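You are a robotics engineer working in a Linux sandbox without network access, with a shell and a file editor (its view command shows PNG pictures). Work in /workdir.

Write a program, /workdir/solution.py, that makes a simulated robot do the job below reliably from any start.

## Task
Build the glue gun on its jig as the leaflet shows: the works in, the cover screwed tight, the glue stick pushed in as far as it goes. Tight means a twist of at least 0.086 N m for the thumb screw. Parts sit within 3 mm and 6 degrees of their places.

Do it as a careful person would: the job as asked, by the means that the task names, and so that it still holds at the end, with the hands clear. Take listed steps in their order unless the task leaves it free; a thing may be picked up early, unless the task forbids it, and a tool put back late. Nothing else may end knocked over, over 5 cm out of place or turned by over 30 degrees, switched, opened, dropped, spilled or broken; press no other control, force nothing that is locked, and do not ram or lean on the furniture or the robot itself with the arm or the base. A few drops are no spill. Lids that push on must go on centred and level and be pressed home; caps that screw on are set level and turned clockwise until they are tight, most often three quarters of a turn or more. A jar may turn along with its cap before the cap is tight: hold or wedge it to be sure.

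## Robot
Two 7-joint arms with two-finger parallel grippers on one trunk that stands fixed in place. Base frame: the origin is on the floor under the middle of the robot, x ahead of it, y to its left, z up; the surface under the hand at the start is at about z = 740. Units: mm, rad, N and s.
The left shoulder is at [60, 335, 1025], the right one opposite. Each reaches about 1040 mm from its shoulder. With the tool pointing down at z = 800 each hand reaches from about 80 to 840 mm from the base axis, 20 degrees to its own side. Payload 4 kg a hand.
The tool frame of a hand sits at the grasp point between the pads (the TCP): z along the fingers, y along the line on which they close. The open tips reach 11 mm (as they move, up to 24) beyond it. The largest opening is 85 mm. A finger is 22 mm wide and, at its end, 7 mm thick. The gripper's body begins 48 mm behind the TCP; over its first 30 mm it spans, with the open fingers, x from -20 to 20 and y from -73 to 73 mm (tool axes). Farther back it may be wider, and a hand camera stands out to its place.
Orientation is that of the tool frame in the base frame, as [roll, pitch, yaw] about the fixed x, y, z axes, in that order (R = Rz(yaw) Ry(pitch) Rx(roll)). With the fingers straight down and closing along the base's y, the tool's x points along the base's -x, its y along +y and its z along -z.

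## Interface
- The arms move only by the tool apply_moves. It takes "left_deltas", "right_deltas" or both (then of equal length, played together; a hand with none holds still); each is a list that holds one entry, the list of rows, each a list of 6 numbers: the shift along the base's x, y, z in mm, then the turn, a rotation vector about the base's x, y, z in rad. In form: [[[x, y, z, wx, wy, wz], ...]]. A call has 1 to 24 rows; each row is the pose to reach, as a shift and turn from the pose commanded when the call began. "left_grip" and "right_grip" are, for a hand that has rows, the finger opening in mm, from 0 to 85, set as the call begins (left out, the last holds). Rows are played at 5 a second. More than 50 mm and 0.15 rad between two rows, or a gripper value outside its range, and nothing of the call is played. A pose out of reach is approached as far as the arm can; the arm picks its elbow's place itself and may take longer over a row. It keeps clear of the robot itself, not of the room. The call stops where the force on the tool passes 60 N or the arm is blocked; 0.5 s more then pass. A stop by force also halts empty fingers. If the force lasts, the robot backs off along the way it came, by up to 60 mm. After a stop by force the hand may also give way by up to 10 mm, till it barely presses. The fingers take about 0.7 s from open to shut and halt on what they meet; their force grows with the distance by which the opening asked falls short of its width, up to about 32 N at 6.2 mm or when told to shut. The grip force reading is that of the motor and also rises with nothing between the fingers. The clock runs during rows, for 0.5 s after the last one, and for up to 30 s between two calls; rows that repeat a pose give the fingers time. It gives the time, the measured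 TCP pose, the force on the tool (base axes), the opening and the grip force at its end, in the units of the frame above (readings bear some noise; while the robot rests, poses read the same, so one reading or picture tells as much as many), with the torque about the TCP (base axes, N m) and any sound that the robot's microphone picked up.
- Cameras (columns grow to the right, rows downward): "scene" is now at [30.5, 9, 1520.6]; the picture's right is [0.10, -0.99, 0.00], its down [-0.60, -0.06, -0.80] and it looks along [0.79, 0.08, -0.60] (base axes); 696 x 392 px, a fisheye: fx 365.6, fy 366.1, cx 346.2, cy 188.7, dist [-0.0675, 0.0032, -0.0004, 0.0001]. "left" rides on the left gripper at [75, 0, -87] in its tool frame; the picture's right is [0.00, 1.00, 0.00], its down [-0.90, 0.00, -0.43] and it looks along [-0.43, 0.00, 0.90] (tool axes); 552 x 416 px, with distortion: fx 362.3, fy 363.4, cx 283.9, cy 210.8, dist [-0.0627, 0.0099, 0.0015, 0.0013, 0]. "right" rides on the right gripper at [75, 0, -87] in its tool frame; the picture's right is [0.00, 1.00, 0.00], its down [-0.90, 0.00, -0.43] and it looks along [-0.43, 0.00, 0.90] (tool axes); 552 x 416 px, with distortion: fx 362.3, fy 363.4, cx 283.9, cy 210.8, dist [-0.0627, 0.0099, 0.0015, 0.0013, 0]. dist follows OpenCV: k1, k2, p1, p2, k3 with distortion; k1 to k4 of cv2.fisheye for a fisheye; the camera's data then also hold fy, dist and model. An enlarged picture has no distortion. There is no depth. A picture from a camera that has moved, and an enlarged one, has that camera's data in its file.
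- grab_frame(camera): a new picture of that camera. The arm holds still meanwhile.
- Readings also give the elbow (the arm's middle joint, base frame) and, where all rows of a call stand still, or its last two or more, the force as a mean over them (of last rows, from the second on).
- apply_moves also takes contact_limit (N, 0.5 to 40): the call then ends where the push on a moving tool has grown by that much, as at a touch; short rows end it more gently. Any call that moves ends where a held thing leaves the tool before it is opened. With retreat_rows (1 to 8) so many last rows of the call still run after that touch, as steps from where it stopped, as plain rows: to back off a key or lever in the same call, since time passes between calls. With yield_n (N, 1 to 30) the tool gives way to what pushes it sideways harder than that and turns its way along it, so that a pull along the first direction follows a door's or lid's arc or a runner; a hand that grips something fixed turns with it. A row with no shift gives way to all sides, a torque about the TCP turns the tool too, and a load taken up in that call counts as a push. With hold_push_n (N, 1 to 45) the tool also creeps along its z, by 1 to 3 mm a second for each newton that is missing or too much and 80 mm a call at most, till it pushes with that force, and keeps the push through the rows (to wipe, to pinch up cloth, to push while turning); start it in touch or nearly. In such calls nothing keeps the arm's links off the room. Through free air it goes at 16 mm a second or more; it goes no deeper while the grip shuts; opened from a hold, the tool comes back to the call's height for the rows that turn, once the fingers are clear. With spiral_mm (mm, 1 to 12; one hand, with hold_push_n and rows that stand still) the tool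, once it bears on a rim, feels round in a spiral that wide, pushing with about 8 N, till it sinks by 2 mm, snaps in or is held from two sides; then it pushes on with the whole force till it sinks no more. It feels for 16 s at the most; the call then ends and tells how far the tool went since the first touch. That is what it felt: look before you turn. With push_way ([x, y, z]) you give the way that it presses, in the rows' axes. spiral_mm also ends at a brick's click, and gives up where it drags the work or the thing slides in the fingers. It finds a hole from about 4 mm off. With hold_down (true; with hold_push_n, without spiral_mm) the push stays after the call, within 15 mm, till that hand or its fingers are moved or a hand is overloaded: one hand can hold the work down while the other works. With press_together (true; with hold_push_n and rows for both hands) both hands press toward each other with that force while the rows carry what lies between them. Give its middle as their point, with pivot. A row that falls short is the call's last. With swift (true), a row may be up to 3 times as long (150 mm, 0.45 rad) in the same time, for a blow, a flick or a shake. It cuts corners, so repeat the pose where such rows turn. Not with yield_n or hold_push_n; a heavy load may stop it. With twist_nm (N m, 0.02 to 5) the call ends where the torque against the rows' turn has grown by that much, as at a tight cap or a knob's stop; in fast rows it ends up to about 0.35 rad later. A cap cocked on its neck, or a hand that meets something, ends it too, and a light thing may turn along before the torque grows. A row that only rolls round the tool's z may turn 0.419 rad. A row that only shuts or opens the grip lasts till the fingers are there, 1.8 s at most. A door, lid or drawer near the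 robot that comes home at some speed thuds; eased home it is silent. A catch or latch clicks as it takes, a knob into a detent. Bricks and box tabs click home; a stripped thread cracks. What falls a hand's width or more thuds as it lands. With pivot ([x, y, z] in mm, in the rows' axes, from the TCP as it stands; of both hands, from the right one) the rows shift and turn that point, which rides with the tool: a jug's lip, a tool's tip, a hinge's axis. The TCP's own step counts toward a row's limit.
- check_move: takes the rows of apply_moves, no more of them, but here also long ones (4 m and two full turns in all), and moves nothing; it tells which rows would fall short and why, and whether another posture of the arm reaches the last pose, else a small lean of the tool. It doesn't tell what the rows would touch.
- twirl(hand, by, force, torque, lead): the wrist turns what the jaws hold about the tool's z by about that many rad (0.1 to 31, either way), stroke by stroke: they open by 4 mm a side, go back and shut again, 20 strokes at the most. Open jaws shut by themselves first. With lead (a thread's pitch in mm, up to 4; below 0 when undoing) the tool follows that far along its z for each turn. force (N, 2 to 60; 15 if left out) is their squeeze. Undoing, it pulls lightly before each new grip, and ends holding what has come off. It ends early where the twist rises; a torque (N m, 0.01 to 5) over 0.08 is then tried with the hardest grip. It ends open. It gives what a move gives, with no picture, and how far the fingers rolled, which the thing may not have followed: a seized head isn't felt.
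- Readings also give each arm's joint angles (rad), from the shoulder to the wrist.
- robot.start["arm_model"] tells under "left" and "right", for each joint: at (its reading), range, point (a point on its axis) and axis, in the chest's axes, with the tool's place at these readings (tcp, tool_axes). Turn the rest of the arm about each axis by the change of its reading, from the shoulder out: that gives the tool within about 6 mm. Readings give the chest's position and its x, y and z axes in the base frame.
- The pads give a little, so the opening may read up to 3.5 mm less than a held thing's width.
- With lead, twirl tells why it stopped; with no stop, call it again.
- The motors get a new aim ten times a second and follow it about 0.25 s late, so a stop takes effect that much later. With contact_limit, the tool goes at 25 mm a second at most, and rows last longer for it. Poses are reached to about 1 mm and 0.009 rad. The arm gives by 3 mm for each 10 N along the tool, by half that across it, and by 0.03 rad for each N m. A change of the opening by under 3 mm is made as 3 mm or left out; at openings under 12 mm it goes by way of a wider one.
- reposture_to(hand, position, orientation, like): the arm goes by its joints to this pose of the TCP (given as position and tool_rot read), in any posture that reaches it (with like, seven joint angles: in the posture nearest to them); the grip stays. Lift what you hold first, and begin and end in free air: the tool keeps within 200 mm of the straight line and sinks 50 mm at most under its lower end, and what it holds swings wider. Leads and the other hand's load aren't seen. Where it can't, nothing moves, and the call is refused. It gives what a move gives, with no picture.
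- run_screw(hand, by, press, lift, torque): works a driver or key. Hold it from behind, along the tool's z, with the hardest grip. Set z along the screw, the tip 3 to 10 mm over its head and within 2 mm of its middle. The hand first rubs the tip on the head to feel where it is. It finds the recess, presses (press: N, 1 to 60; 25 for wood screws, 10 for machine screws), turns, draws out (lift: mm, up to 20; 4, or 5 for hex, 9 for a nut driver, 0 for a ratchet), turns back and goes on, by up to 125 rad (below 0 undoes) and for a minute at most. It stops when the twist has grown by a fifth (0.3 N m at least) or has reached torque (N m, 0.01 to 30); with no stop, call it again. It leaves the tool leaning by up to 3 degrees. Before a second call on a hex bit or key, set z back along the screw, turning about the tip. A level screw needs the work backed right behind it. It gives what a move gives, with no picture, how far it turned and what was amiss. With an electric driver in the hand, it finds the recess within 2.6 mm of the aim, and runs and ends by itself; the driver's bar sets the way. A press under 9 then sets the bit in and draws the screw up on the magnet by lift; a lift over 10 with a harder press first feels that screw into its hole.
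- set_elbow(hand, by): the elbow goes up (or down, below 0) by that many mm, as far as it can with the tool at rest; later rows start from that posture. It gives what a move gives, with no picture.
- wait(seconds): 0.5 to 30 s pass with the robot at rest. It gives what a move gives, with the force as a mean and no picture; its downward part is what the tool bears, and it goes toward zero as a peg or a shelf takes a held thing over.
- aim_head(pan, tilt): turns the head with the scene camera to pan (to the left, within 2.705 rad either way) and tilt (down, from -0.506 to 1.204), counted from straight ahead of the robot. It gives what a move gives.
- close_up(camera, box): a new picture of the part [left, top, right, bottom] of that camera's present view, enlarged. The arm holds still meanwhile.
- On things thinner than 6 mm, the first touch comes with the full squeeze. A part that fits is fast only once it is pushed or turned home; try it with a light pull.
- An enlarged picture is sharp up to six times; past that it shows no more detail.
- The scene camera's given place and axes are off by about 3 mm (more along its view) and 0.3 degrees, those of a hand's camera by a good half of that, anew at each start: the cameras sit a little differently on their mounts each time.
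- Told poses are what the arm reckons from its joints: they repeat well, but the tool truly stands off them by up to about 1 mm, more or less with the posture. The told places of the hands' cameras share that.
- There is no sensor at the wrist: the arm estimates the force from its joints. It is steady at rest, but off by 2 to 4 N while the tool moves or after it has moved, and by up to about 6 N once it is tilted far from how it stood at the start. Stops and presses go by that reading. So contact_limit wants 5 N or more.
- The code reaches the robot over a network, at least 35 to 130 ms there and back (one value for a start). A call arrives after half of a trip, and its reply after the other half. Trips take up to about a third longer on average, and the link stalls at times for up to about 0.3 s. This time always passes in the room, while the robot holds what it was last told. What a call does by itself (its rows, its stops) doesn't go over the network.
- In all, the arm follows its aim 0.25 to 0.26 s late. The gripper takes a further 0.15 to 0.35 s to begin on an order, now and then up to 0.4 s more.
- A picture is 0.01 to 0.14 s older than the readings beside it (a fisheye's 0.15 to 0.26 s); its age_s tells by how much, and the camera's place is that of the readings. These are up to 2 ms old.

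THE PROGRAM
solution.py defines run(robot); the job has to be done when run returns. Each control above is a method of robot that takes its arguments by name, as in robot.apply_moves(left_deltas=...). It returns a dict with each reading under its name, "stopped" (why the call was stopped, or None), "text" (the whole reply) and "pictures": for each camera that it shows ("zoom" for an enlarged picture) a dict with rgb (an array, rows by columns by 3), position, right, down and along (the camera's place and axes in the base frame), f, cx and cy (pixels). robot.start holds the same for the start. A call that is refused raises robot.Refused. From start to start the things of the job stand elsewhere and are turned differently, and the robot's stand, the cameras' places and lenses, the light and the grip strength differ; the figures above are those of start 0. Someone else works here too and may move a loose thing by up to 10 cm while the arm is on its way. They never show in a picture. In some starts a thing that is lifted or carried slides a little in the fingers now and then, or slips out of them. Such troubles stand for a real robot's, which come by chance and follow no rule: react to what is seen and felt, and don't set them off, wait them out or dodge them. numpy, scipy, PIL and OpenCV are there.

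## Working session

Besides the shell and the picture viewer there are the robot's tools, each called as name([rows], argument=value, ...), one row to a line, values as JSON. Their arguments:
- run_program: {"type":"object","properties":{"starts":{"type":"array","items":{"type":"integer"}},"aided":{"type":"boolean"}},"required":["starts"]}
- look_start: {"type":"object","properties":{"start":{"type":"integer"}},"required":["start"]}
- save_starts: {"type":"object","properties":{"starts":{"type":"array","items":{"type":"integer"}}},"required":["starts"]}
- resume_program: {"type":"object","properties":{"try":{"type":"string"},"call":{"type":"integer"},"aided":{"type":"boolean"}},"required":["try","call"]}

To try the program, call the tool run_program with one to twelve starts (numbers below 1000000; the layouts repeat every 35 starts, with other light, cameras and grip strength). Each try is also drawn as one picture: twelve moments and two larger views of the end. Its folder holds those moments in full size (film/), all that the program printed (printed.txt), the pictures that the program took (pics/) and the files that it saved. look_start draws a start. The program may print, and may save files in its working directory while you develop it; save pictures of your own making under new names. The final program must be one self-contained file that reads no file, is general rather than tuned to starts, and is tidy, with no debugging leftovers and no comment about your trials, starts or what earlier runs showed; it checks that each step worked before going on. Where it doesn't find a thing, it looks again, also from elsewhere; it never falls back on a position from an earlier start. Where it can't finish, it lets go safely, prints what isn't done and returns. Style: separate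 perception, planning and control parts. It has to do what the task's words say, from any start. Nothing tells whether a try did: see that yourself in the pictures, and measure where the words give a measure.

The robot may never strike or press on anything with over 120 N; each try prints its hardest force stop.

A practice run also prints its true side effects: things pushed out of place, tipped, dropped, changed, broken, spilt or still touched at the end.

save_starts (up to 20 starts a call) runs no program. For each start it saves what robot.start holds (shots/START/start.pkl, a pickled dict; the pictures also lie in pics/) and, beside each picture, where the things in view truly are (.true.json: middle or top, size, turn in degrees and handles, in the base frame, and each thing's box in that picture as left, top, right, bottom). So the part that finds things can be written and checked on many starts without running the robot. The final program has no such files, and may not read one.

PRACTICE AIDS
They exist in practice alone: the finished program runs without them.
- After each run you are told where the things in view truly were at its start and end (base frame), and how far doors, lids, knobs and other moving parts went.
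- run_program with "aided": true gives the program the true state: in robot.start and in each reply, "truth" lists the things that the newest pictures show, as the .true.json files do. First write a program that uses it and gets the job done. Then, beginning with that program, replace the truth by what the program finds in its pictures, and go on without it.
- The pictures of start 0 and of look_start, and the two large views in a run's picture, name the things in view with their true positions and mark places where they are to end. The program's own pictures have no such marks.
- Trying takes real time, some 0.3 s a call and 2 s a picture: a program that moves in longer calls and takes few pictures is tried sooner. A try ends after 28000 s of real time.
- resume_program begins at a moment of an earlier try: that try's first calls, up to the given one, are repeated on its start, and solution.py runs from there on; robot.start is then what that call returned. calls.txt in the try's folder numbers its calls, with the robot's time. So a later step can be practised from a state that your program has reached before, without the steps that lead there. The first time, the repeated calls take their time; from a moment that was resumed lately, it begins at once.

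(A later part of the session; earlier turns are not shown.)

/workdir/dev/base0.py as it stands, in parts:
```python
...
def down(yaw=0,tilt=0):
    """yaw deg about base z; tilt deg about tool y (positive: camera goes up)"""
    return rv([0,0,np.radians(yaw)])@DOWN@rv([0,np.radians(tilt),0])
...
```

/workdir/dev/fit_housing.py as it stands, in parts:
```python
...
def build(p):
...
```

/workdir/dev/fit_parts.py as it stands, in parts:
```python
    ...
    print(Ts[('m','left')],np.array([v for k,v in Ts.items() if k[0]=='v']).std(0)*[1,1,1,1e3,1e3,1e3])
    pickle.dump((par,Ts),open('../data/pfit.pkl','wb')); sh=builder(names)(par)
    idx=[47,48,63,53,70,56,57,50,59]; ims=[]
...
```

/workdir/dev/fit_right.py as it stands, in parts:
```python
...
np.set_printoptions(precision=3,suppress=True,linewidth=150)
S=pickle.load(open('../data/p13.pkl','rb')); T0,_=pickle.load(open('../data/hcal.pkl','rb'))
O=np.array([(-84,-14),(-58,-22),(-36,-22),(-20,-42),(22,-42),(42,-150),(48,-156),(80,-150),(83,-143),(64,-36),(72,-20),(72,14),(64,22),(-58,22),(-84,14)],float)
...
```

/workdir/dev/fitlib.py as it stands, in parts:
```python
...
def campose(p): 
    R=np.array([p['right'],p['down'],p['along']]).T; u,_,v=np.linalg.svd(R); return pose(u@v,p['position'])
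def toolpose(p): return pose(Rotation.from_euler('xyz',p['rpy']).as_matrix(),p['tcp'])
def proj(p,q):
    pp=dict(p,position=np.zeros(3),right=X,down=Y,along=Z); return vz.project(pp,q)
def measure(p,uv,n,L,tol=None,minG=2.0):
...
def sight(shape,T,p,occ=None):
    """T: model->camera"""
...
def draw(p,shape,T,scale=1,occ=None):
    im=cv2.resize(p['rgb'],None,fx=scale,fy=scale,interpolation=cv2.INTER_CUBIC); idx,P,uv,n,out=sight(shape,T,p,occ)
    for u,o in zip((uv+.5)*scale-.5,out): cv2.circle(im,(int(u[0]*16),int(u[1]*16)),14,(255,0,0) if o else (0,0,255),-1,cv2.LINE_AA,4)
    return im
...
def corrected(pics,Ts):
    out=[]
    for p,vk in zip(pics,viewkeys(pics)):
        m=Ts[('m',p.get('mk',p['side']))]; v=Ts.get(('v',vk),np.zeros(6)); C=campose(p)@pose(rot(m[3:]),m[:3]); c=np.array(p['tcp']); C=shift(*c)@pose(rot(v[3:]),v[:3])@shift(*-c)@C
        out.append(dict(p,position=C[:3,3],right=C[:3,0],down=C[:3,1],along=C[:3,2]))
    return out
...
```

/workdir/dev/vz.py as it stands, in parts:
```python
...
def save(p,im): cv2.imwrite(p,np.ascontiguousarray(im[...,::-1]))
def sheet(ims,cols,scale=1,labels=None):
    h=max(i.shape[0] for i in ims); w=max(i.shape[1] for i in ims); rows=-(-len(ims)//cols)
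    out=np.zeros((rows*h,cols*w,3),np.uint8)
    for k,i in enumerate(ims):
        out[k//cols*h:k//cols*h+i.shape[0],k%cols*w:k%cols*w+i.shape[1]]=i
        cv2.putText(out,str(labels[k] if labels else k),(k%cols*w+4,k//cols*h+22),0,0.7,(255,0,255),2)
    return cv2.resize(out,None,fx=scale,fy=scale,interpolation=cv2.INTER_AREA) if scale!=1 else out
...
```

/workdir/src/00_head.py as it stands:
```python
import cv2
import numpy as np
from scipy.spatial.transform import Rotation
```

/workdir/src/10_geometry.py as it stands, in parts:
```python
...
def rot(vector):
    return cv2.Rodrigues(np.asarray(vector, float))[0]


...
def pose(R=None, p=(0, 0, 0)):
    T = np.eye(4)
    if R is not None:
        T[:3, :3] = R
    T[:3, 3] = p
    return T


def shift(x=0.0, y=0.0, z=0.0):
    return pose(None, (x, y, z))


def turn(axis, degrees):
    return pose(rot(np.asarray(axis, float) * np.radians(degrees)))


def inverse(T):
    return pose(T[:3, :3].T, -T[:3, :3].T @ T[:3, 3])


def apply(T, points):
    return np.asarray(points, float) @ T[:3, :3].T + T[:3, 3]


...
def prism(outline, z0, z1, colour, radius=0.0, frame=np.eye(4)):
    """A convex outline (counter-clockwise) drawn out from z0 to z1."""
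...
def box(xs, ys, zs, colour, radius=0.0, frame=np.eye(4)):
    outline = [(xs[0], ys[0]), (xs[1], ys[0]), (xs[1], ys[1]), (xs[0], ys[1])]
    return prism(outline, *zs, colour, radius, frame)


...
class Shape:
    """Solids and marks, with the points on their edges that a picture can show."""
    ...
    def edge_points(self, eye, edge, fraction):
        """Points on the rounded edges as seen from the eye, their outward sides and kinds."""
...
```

View /tmp/a.png

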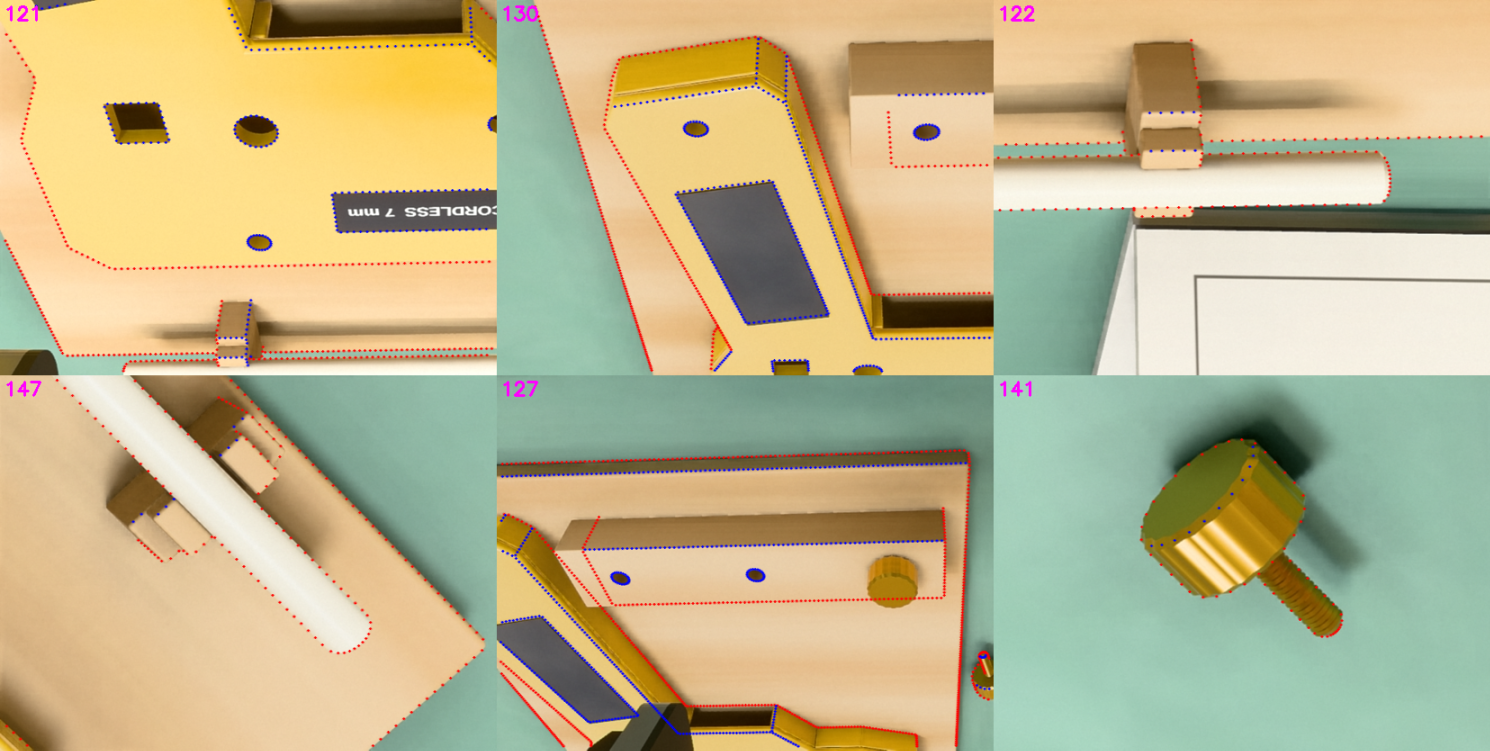

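View /tmp/b.png

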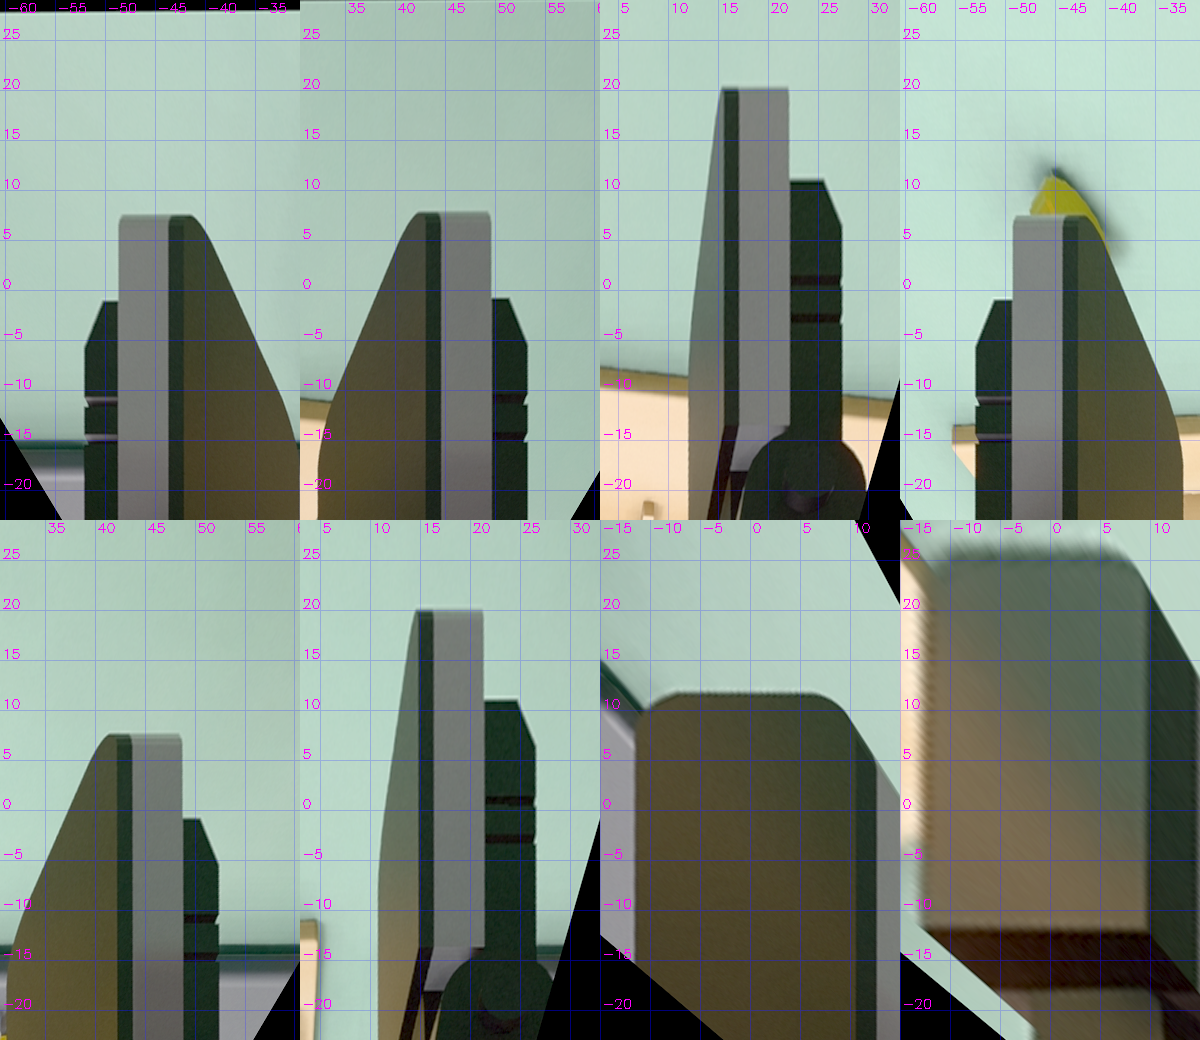

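```bash
cd /workdir/dev
cat > fit_fing.py <<'EOF'
from fitlib import *
import fitlib
from scipy.optimize import least_squares
np.set_printoptions(precision=3,suppress=True,linewidth=150)
S=pickle.load(open('../data/p13.pkl','rb')); T0,_=pickle.load(open('../data/hcal.pkl','rb')); _,T1=pickle.load(open('../data/pfit.pkl','rb'))
C=[p for p in corrected(S[:32],{('m','right'):T0[('m','right')],('m','left'):T1[('m','left')]}) if p['tag']=='fz' and p['width']>5]
for p in C: p['img']=cv2.GaussianBlur(255*(p['rgb'].astype(np.float32)/255)**float(sys.argv[1]),(0,0),0.6)
par=dict(tip=24.4,L=57.15,w0=4.9,hw=11,cr=5.5,t=6.5,e=0,back=12,bw=7.5,bt=12.3,gl=0,gr=0)
def build(p,w,side):
    w=w+p['g'+side[0]]; tip=p['tip']-p['L']+np.sqrt(p['L']**2-(w/2-p['w0'])**2); a=np.linspace(0,np.pi/2,6); c=p['cr']; h=p['hw']
    arc=np.c_[h-c+c*np.cos(a),-c+c*np.sin(a)]; ol=np.vstack([[(-h,-37.5),(h,-37.5)],arc,arc[::-1]*[-1,1]]); so=[]
    for s in (1,-1):
        F=shift(0,0,tip)@turn(X,90); y=sorted([s*w/2,s*(w/2+p['t'])]); so.append(prism(ol,*y,'pad',0,F))
        so.append(box((-p['bw'],p['bw']),sorted([s*(w/2+1),s*(w/2+p['bt'])]),(tip-45,tip-p['back']-5),'back'))
    return Shape(so,[],1.0),tip
names=[k for k in par if k not in('hw','gl','e','back','bw','bt')]; x=np.r_[[par[k] for k in names],np.zeros(12)]; x0=x.copy()
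def TT(x,p):
    m=x[len(names):][:6] if p['side']=='left' else x[len(names):][6:]
    return inverse(campose(p))@toolpose(p)@pose(rot(m[3:]*1e-3),m[:3])
for mm in (1.2,1,.6,.4,.3,.2):
    obs=[]; P_=dict(par,**dict(zip(names,x)))
    for p in C:
        sh,tip=build(P_,p['width'],p['side']); T=TT(x,p); idx,P,uv,n,out=sight(sh,T,p); k=(sh.owner[sh.edge[idx]]%2==0)&(P[:,2]>tip-30)&(sh.fraction[idx]>=0)
        idx,P,uv,n=idx[k],P[k],uv[k],n[k]; pm=p['f']/np.median(apply(T,P)[:,2]); off,G=measure(p,uv,n,max(2,mm*pm),minG=1); k=G>1
        obs.append((sh.edge[idx[k]],sh.fraction[idx[k]],(uv+n*off[:,None])[k],n[k],pm,np.sqrt(np.minimum(G[k]/15,1))))
    def res(x,pp=False):
        P_=dict(par,**dict(zip(names,x))); r=[]
        for p,(e,f,m,n,pm,w) in zip(C,obs):
            sh,_=build(P_,p['width'],p['side']); T=TT(x,p); r.append(((proj(p,apply(T,sh.edge_points(inverse(T)[:3,3],e,f)[0]))-m)*n).sum(1)/pm/(mm/4)*w)
        if pp: print([(p['width'],round(float(np.median(abs(a))*mm/4),3)) for p,a in zip(C,r)])
        return np.r_[np.concatenate(r),(x-x0)[:len(names)]/2,x[len(names):]/np.tile([.2,.2,.2,.5,.5,.5],2)]
    x=least_squares(res,x,loss='cauchy',max_nfev=4).x
res(x,1); print({k:round(float(v),2) for k,v in zip(names,x)},x[len(names):])
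P_=dict(par,**dict(zip(names,x)))
vz.save('/tmp/a.png',vz.sheet([draw(p,build(P_,p['width'],p['side'])[0],TT(x,p)) for p in (C[0],C[5],C[9])],3,.9))
EOF
python3 fit_fing.py 1; python3 fit_fing.py 2.2
```

```text
/workdir/dev/fit_fing.py:10: RuntimeWarning: invalid value encountered in sqrt
  w=w+p['g'+side[0]]; tip=p['tip']-p['L']+np.sqrt(p['L']**2-(w/2-p['w0'])**2); a=np.linspace(0,np.pi/2,6); c=p['cr']; h=p['hw']
<string>:161: RuntimeWarning: invalid value encountered in cast
Traceback (most recent call last):
  File "/workdir/dev/fit_fing.py", line 32, in <module>
    x=least_squares(res,x,loss='cauchy',max_nfev=4).x
      ~~~~~~~~~~~~~^^^^^^^^^^^^^^^^^^^^^^^^^^^^^^^^
  File "/workdir/dev/fit_fing.py", line 29, in res
    sh,_=build(P_,p['width'],p['side']); T=TT(x,p); r.append(((proj(p,apply(T,sh.edge_points(inverse(T)[:3,3],e,f)[0]))-m)*n).sum(1)/pm/(mm/4)*w)
         ~~~~~^^^^^^^^^^^^^^^^^^^^^^^^^
  File "/workdir/dev/fit_fing.py", line 15, in build
    return Shape(so,[],1.0),tip
           ~~~~~^^^^^^^^^^^
  File "<string>", line 162, in __init__
ValueError: repeats may not contain negative values.
/workdir/dev/fit_fing.py:10: RuntimeWarning: invalid value encountered in sqrt
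  w=w+p['g'+side[0]]; tip=p['tip']-p['L']+np.sqrt(p['L']**2-(w/2-p['w0'])**2); a=np.linspace(0,np.pi/2,6); c=p['cr']; h=p['hw']
<string>:161: RuntimeWarning: invalid value encountered in cast
Traceback (most recent call last):
  File "/workdir/dev/fit_fing.py", line 32, in <module>
    x=least_squares(res,x,loss='cauchy',max_nfev=4).x
      ~~~~~~~~~~~~~^^^^^^^^^^^^^^^^^^^^^^^^^^^^^^^^
  File "/workdir/dev/fit_fing.py", line 29, in res
    sh,_=build(P_,p['width'],p['side']); T=TT(x,p); r.append(((proj(p,apply(T,sh.edge_points(inverse(T)[:3,3],e,f)[0]))-m)*n).sum(1)/pm/(mm/4)*w)
         ~~~~~^^^^^^^^^^^^^^^^^^^^^^^^^
  File "/workdir/dev/fit_fing.py", line 15, in build
    return Shape(so,[],1.0),tip
           ~~~~~^^^^^^^^^^^
  File "<string>", line 162, in __init__
ValueError: repeats may not contain negative values.
```

View /tmp/a.png

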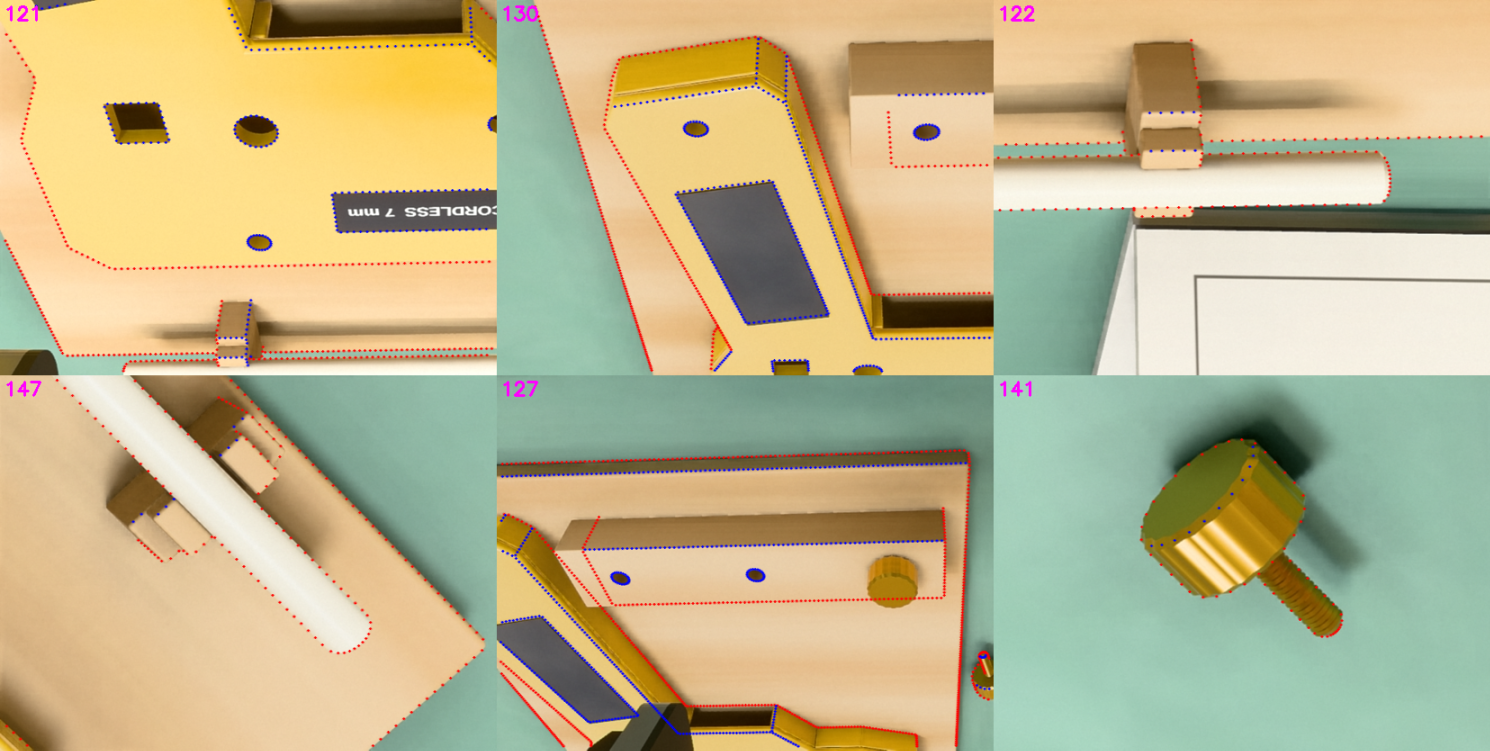

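```bash
cd /workdir/dev; sed -i "s/    x=least_squares(res,x,loss='cauchy',max_nfev=4).x/    xs=x.copy(); x=xs+least_squares(lambda d:res(xs+d),x*0,loss='cauchy',max_nfev=5,diff_step=None).x/" fit_fing.py; python3 fit_fing.py 1 2>&1 | tail -4; python3 fit_fing.py 2.2 2>&1 | tail -4
```

```text
[(85.1, 0.066), (85.1, 0.074), (60.4, 0.032), (60.4, 0.023), (40.3, 0.042), (30.4, 0.014), (20.5, 0.072), (12.5, 0.093), (85.1, 0.014), (85.1, 0.04), (60.1, 0.016), (60.1, 0.012), (39.9, 0.087), (30.0, 0.01), (20.1, 0.068), (11.9, 0.011)]
{'tip': 24.93, 'L': 57.71, 'w0': 5.57, 'cr': 4.98, 't': 6.58, 'gr': 0.34} [ 0.041  0.372 -0.095  0.262 -6.933 -2.41  -0.293 -0.289  0.105  0.308 -3.032 -0.672]
[(85.1, 0.099), (85.1, 0.101), (60.4, 0.021), (60.4, 0.013), (40.3, 0.026), (30.4, 0.02), (20.5, 0.079), (12.5, 0.097), (85.1, 0.012), (85.1, 0.023), (60.1, 0.009), (60.1, 0.01), (39.9, 0.056), (30.0, 0.007), (20.1, 0.061), (11.9, 0.013)]
{'tip': 24.98, 'L': 57.45, 'w0': 5.65, 'cr': 4.99, 't': 6.58, 'gr': 0.29} [-0.034  0.366 -0.024 -0.029 -4.481 -2.508 -0.267 -0.29   0.029  0.249 -2.013 -0.908]
```

```bash
cd /workdir && ls -la . src dev data runs && cat src/00_head.py src/10_geometry.py
```

```text
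.:
total 48
drwxr-xr-x  9 agent agent 4096 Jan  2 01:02 .
drwxr-xr-x 22 root  root  4096 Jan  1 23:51 ..
drwxr-xr-x  2 agent agent 4096 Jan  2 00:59 data
drwxr-xr-x  2 agent agent 4096 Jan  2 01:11 dev
drwxr-xr-x  2 agent agent 4096 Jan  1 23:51 pics
drwxr-xr-x  8 agent agent 4096 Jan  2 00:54 runs
drwxr-xr-x 25 agent agent 4096 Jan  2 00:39 shots
-rw-r--r--  1 agent agent 5273 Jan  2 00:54 solution.py
drwxr-xr-x  2 agent agent 4096 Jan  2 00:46 src
drwxr-xr-x  3 agent agent 4096 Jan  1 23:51 start0

data:
total 195892
drwxr-xr-x 2 agent agent      4096 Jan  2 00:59 .
drwxr-xr-x 9 agent agent      4096 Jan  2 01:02 ..
-rw-r--r-- 1 agent agent  40192111 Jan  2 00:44 h13.pkl
-rw-r--r-- 1 agent agent      2752 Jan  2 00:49 hcal.pkl
-rw-r--r-- 1 agent agent      5296 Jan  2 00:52 hfit.pkl
-rw-r--r-- 1 agent agent  40199909 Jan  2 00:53 hfit2.pkl
-rw-r--r-- 1 agent agent     11293 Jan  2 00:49 obs.pkl
-rw-r--r-- 1 agent agent 120151046 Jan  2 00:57 p13.pkl
-rw-r--r-- 1 agent agent      7150 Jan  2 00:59 pfit.pkl

dev:
total 52
drwxr-xr-x 2 agent agent 4096 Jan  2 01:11 .
drwxr-xr-x 9 agent agent 4096 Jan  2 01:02 ..
-rw-r--r-- 1 agent agent 3353 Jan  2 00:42 base0.py
-rw-r--r-- 1 agent agent 2727 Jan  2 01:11 fit_fing.py
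-rw-r--r-- 1 agent agent 2590 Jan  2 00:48 fit_h1.py
-rw-r--r-- 1 agent agent 3258 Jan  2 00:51 fit_housing.py
-rw-r--r-- 1 agent agent 4238 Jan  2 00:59 fit_parts.py
-rw-r--r-- 1 agent agent 3670 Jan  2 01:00 fit_right.py
-rw-r--r-- 1 agent agent 6629 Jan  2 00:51 fitlib.py
-rw-r--r-- 1 agent agent  709 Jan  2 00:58 t.py
-rw-r--r-- 1 agent agent 2842 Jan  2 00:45 vz.py

runs:
total 32
drwxr-xr-x 8 agent agent 4096 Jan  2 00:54 .
drwxr-xr-x 9 agent agent 4096 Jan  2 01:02 ..
drwxr-xr-x 3 agent agent 4096 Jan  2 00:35 002_start1
drwxr-xr-x 4 agent agent 4096 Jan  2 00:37 003_start0
drwxr-xr-x 4 agent agent 4096 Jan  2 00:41 005_start0
drwxr-xr-x 4 agent agent 4096 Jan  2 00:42 006_start0
drwxr-xr-x 4 agent agent 4096 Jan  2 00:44 007_start13
drwxr-xr-x 4 agent agent 4096 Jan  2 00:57 008_start13

src:
total 24
drwxr-xr-x 2 agent agent 4096 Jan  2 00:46 .
drwxr-xr-x 9 agent agent 4096 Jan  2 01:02 ..
-rw-r--r-- 1 agent agent   75 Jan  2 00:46 00_head.py
-rw-r--r-- 1 agent agent 9304 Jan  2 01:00 10_geometry.py
import cv2
import numpy as np
from scipy.spatial.transform import Rotation
# ======================================================================================
# Geometry: poses are 4x4 matrices, lengths are in mm
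# ======================================================================================

X, Y, Z = np.eye(3)


def unit(v):
    v = np.asarray(v, float)
    return v / (np.linalg.norm(v, axis=-1, keepdims=True) + 1e-12)


def rot(vector):
    return cv2.Rodrigues(np.asarray(vector, float))[0]


def rot_vector(R):
    return Rotation.from_matrix(R).as_rotvec()


def pose(R=None, p=(0, 0, 0)):
    T = np.eye(4)
    if R is not None:
        T[:3, :3] = R
    T[:3, 3] = p
    return T


def shift(x=0.0, y=0.0, z=0.0):
    return pose(None, (x, y, z))


def turn(axis, degrees):
    return pose(rot(np.asarray(axis, float) * np.radians(degrees)))


def inverse(T):
    return pose(T[:3, :3].T, -T[:3, :3].T @ T[:3, 3])


def apply(T, points):
    return np.asarray(points, float) @ T[:3, :3].T + T[:3, 3]


def moved(T, vector):
    """T shifted along the axes of its parent frame."""
    return shift(*vector) @ T


def nudged(T, step):
    """T shifted by step[:3] and turned by step[3:] about its own origin, in parent axes."""
    return pose(rot(step[3:]) @ T[:3, :3], T[:3, 3] + step[:3])


def difference(A, B):
    """The step that nudges B to A."""
    return np.r_[A[:3, 3] - B[:3, 3], rot_vector(A[:3, :3] @ B[:3, :3].T)]


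def gap(A, B):
    """Distance (mm) and angle (degrees) between two poses."""
    d = difference(A, B)
    return np.linalg.norm(d[:3]), np.degrees(np.linalg.norm(d[3:]))


class Solid:
    """A convex body spanned by two rings of corners and grown by a rounding radius."""

    def __init__(self, low, high, radius, colour):
        n = len(low)
        i, j = np.arange(n), (np.arange(n) + 1) % n
        self.corners = np.vstack([low, high])
        self.radius, self.colour = radius, colour
        self.centre = self.corners.mean(0)
        self.reach = np.linalg.norm(self.corners - self.centre, axis=1).max() + radius
        cap = np.cross(low - low.mean(0), low[j] - low.mean(0)).sum(0)
        normals = unit(np.vstack([np.cross(low[j] - low, high - low), cap, cap]))
        anchors = np.vstack([low, low[0], high[0]])
        self.normals = normals * np.sign(((anchors - self.centre) * normals).sum(1))[:, None]
        self.offsets = (anchors * self.normals).sum(1) + radius
        self.edges = np.vstack([np.c_[i, j], np.c_[i + n, j + n], np.c_[j, j + n]])
        self.faces = np.vstack([np.c_[i, i * 0 + n], np.c_[i, i * 0 + n + 1], np.c_[i, j]])

    def distance(self, points):
        """Signed distance, underestimated off edges and corners."""
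        return (points @ self.normals.T - self.offsets).max(-1)

    def hides(self, points, eye, margin):
        """Whether the body, grown by margin, lies between each point and the eye."""
        above = points @ self.normals.T - self.offsets - margin
        rate = (eye - points) @ self.normals.T
        at = -above / np.where(np.abs(rate) < 1e-9, 1e-9, rate)
        enter = np.where(rate <= -1e-9, at, 0).max(1)
        return enter < np.where(rate > -1e-9, at, 1).min(1)


def prism(outline, z0, z1, colour, radius=0.0, frame=np.eye(4)):
    """A convex outline (counter-clockwise) drawn out from z0 to z1."""
    outline = np.asarray(outline, float)
    along = unit(np.roll(outline, -1, 0) - outline)
    inward = np.c_[-along[:, 1], along[:, 0]]
    before = np.roll(inward, 1, 0)
    core = outline + radius * (inward + before) / (1 + (inward * before).sum(1))[:, None]
    rings = [apply(frame, np.c_[core, np.full(len(core), z)]) for z in (z0 + radius, z1 - radius)]
    return Solid(*rings, radius, colour)


def box(xs, ys, zs, colour, radius=0.0, frame=np.eye(4)):
    outline = [(xs[0], ys[0]), (xs[1], ys[0]), (xs[1], ys[1]), (xs[0], ys[1])]
    return prism(outline, *zs, colour, radius, frame)


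def circle(centre, axis, diameter, sides=24):
    axis = unit(axis)
    u = unit(np.cross(axis, X if abs(axis[0]) < 0.9 else Y))
    angle = np.arange(sides)[:, None] * 2 * np.pi / sides
    ring = np.cos(angle) * u + np.sin(angle) * np.cross(axis, u)
    return np.asarray(centre, float) + ring * diameter / (1 + np.cos(np.pi / sides))


def rod(start, end, diameter, colour, radius=0.0, end_diameter=None, sides=24):
    """A cylinder or a cone."""
    start, end = np.asarray(start, float), np.asarray(end, float)
    axis = unit(end - start)
    low = circle(start + axis * radius, axis, diameter - 2 * radius, sides)
    high = circle(end - axis * radius, axis, (end_diameter or diameter) - 2 * radius, sides)
    return Solid(low, high, radius, colour)


class Mark:
    """A closed line on a face: the rim of a hole or the border of a label."""

    def __init__(self, outline, normal):
        self.outline, self.normal = np.asarray(outline, float), unit(normal)


def hole(centre, normal, diameter):
    return Mark(circle(centre, normal, diameter), normal)


class Shape:
    """Solids and marks, with the points on their edges that a picture can show."""

    def __init__(self, solids, marks=(), spacing=1.5):
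        self.solids, self.marks = list(solids), list(marks)
        rows = []
        for k, s in enumerate(self.solids):
            count = len(s.edges)
            rows.append(np.c_[s.corners[s.edges[:, 0]], s.corners[s.edges[:, 1]],
                              s.normals[s.faces[:, 0]], s.normals[s.faces[:, 1]],
                              np.full(count, s.radius), np.full(count, k)])
        for m in self.marks:
            count = len(m.outline)
            rows.append(np.c_[m.outline, np.roll(m.outline, -1, 0), np.tile(m.normal, (count, 2)),
                              np.zeros(count), np.full(count, -1)])
        rows = np.vstack(rows)
        self.start, self.span = rows[:, :3], rows[:, 3:6] - rows[:, :3]
        self.left, self.right = rows[:, 6:9], rows[:, 9:12]
        self.radius, self.owner = rows[:, 12], rows[:, 13].astype(int)
        self.sharp = ((self.left * self.right).sum(1) < 0.85) | (self.owner < 0)
        counts = np.maximum(1, np.round(np.linalg.norm(self.span, axis=1) / spacing)).astype(int)
        self.edge = np.repeat(np.arange(len(rows)), counts)
        self.fraction = np.concatenate([(np.arange(c) + 0.5) / c for c in counts])
        self.corners = np.vstack([s.corners for s in self.solids])
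        self._drop_seams()
        self.radii = np.concatenate([np.full(len(s.corners), s.radius) for s in self.solids])

    def _drop_seams(self):
        """Leave out the edges that lie in or on another solid of the same colour."""
        edge = self.edge
        points = (self.start[edge] + self.span[edge] * self.fraction[:, None]
                  + unit(self.left[edge] + self.right[edge]) * self.radius[edge, None])
        colours = np.array([s.colour for s in self.solids] + [""])[self.owner[edge]]
        buried = np.zeros(len(edge), bool)
        for k, s in enumerate(self.solids):
            buried |= (self.owner[edge] != k) & (colours == s.colour) & (s.distance(points) < 0.05)
        self.edge, self.fraction = edge[~buried], self.fraction[~buried]

    def extent(self, T, direction):
        """Least and greatest height of the shape at pose T along a direction."""
        height = apply(T, self.corners) @ direction
        return (height - self.radii).min(), (height + self.radii).max()

    def distance(self, points):
        return np.min([s.distance(points) for s in self.solids], axis=0)

    def hides(self, points, eye, margin=0.0, owner=None):
        hidden = np.zeros(len(points), bool)
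        rays = unit(points - eye)
        for k, s in enumerate(self.solids):
            offset = s.centre - eye
            near = offset @ offset - (rays @ offset) ** 2 < (s.reach + max(margin, 0)) ** 2
            near &= ~hidden if owner is None else ~hidden & (owner != k)
            if near.any():
                hidden[near] = s.hides(points[near], eye, margin)
        return hidden

    def edge_points(self, eye, edge, fraction):
        """Points on the rounded edges as seen from the eye, their outward sides and kinds."""
        core = self.start[edge] + self.span[edge] * fraction[:, None]
        left, right, ray = self.left[edge], self.right[edge], unit(eye - core)
        facing_left, facing_right = (left * ray).sum(1), (right * ray).sum(1)
        outline = (facing_left > 0) != (facing_right > 0)
        crease = (np.minimum(facing_left, facing_right) > 0.12) & self.sharp[edge]
        middle, side = unit(left + right), unit(np.cross(self.span[edge], ray))
        side *= np.where((side * middle).sum(1) < 0, -1, 1)[:, None]
        points = core + self.radius[edge, None] * np.where(outline[:, None], side, middle)
        return points, side, outline, crease

    def contour(self, eye, keep=None):
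        """Indices, points, outward sides and outline flags of the edge points in sight."""
        points, side, outline, crease = self.edge_points(eye, self.edge, self.fraction)
        index = np.flatnonzero((outline | crease) & (True if keep is None else keep(points)))
        owner = self.owner[self.edge[index]]
        lifted = points[index] + 0.15 * unit(eye - points[index])
        index = index[~self.hides(lifted, eye, 0.02, owner)]
        return index, points[index], side[index], outline[index]
```

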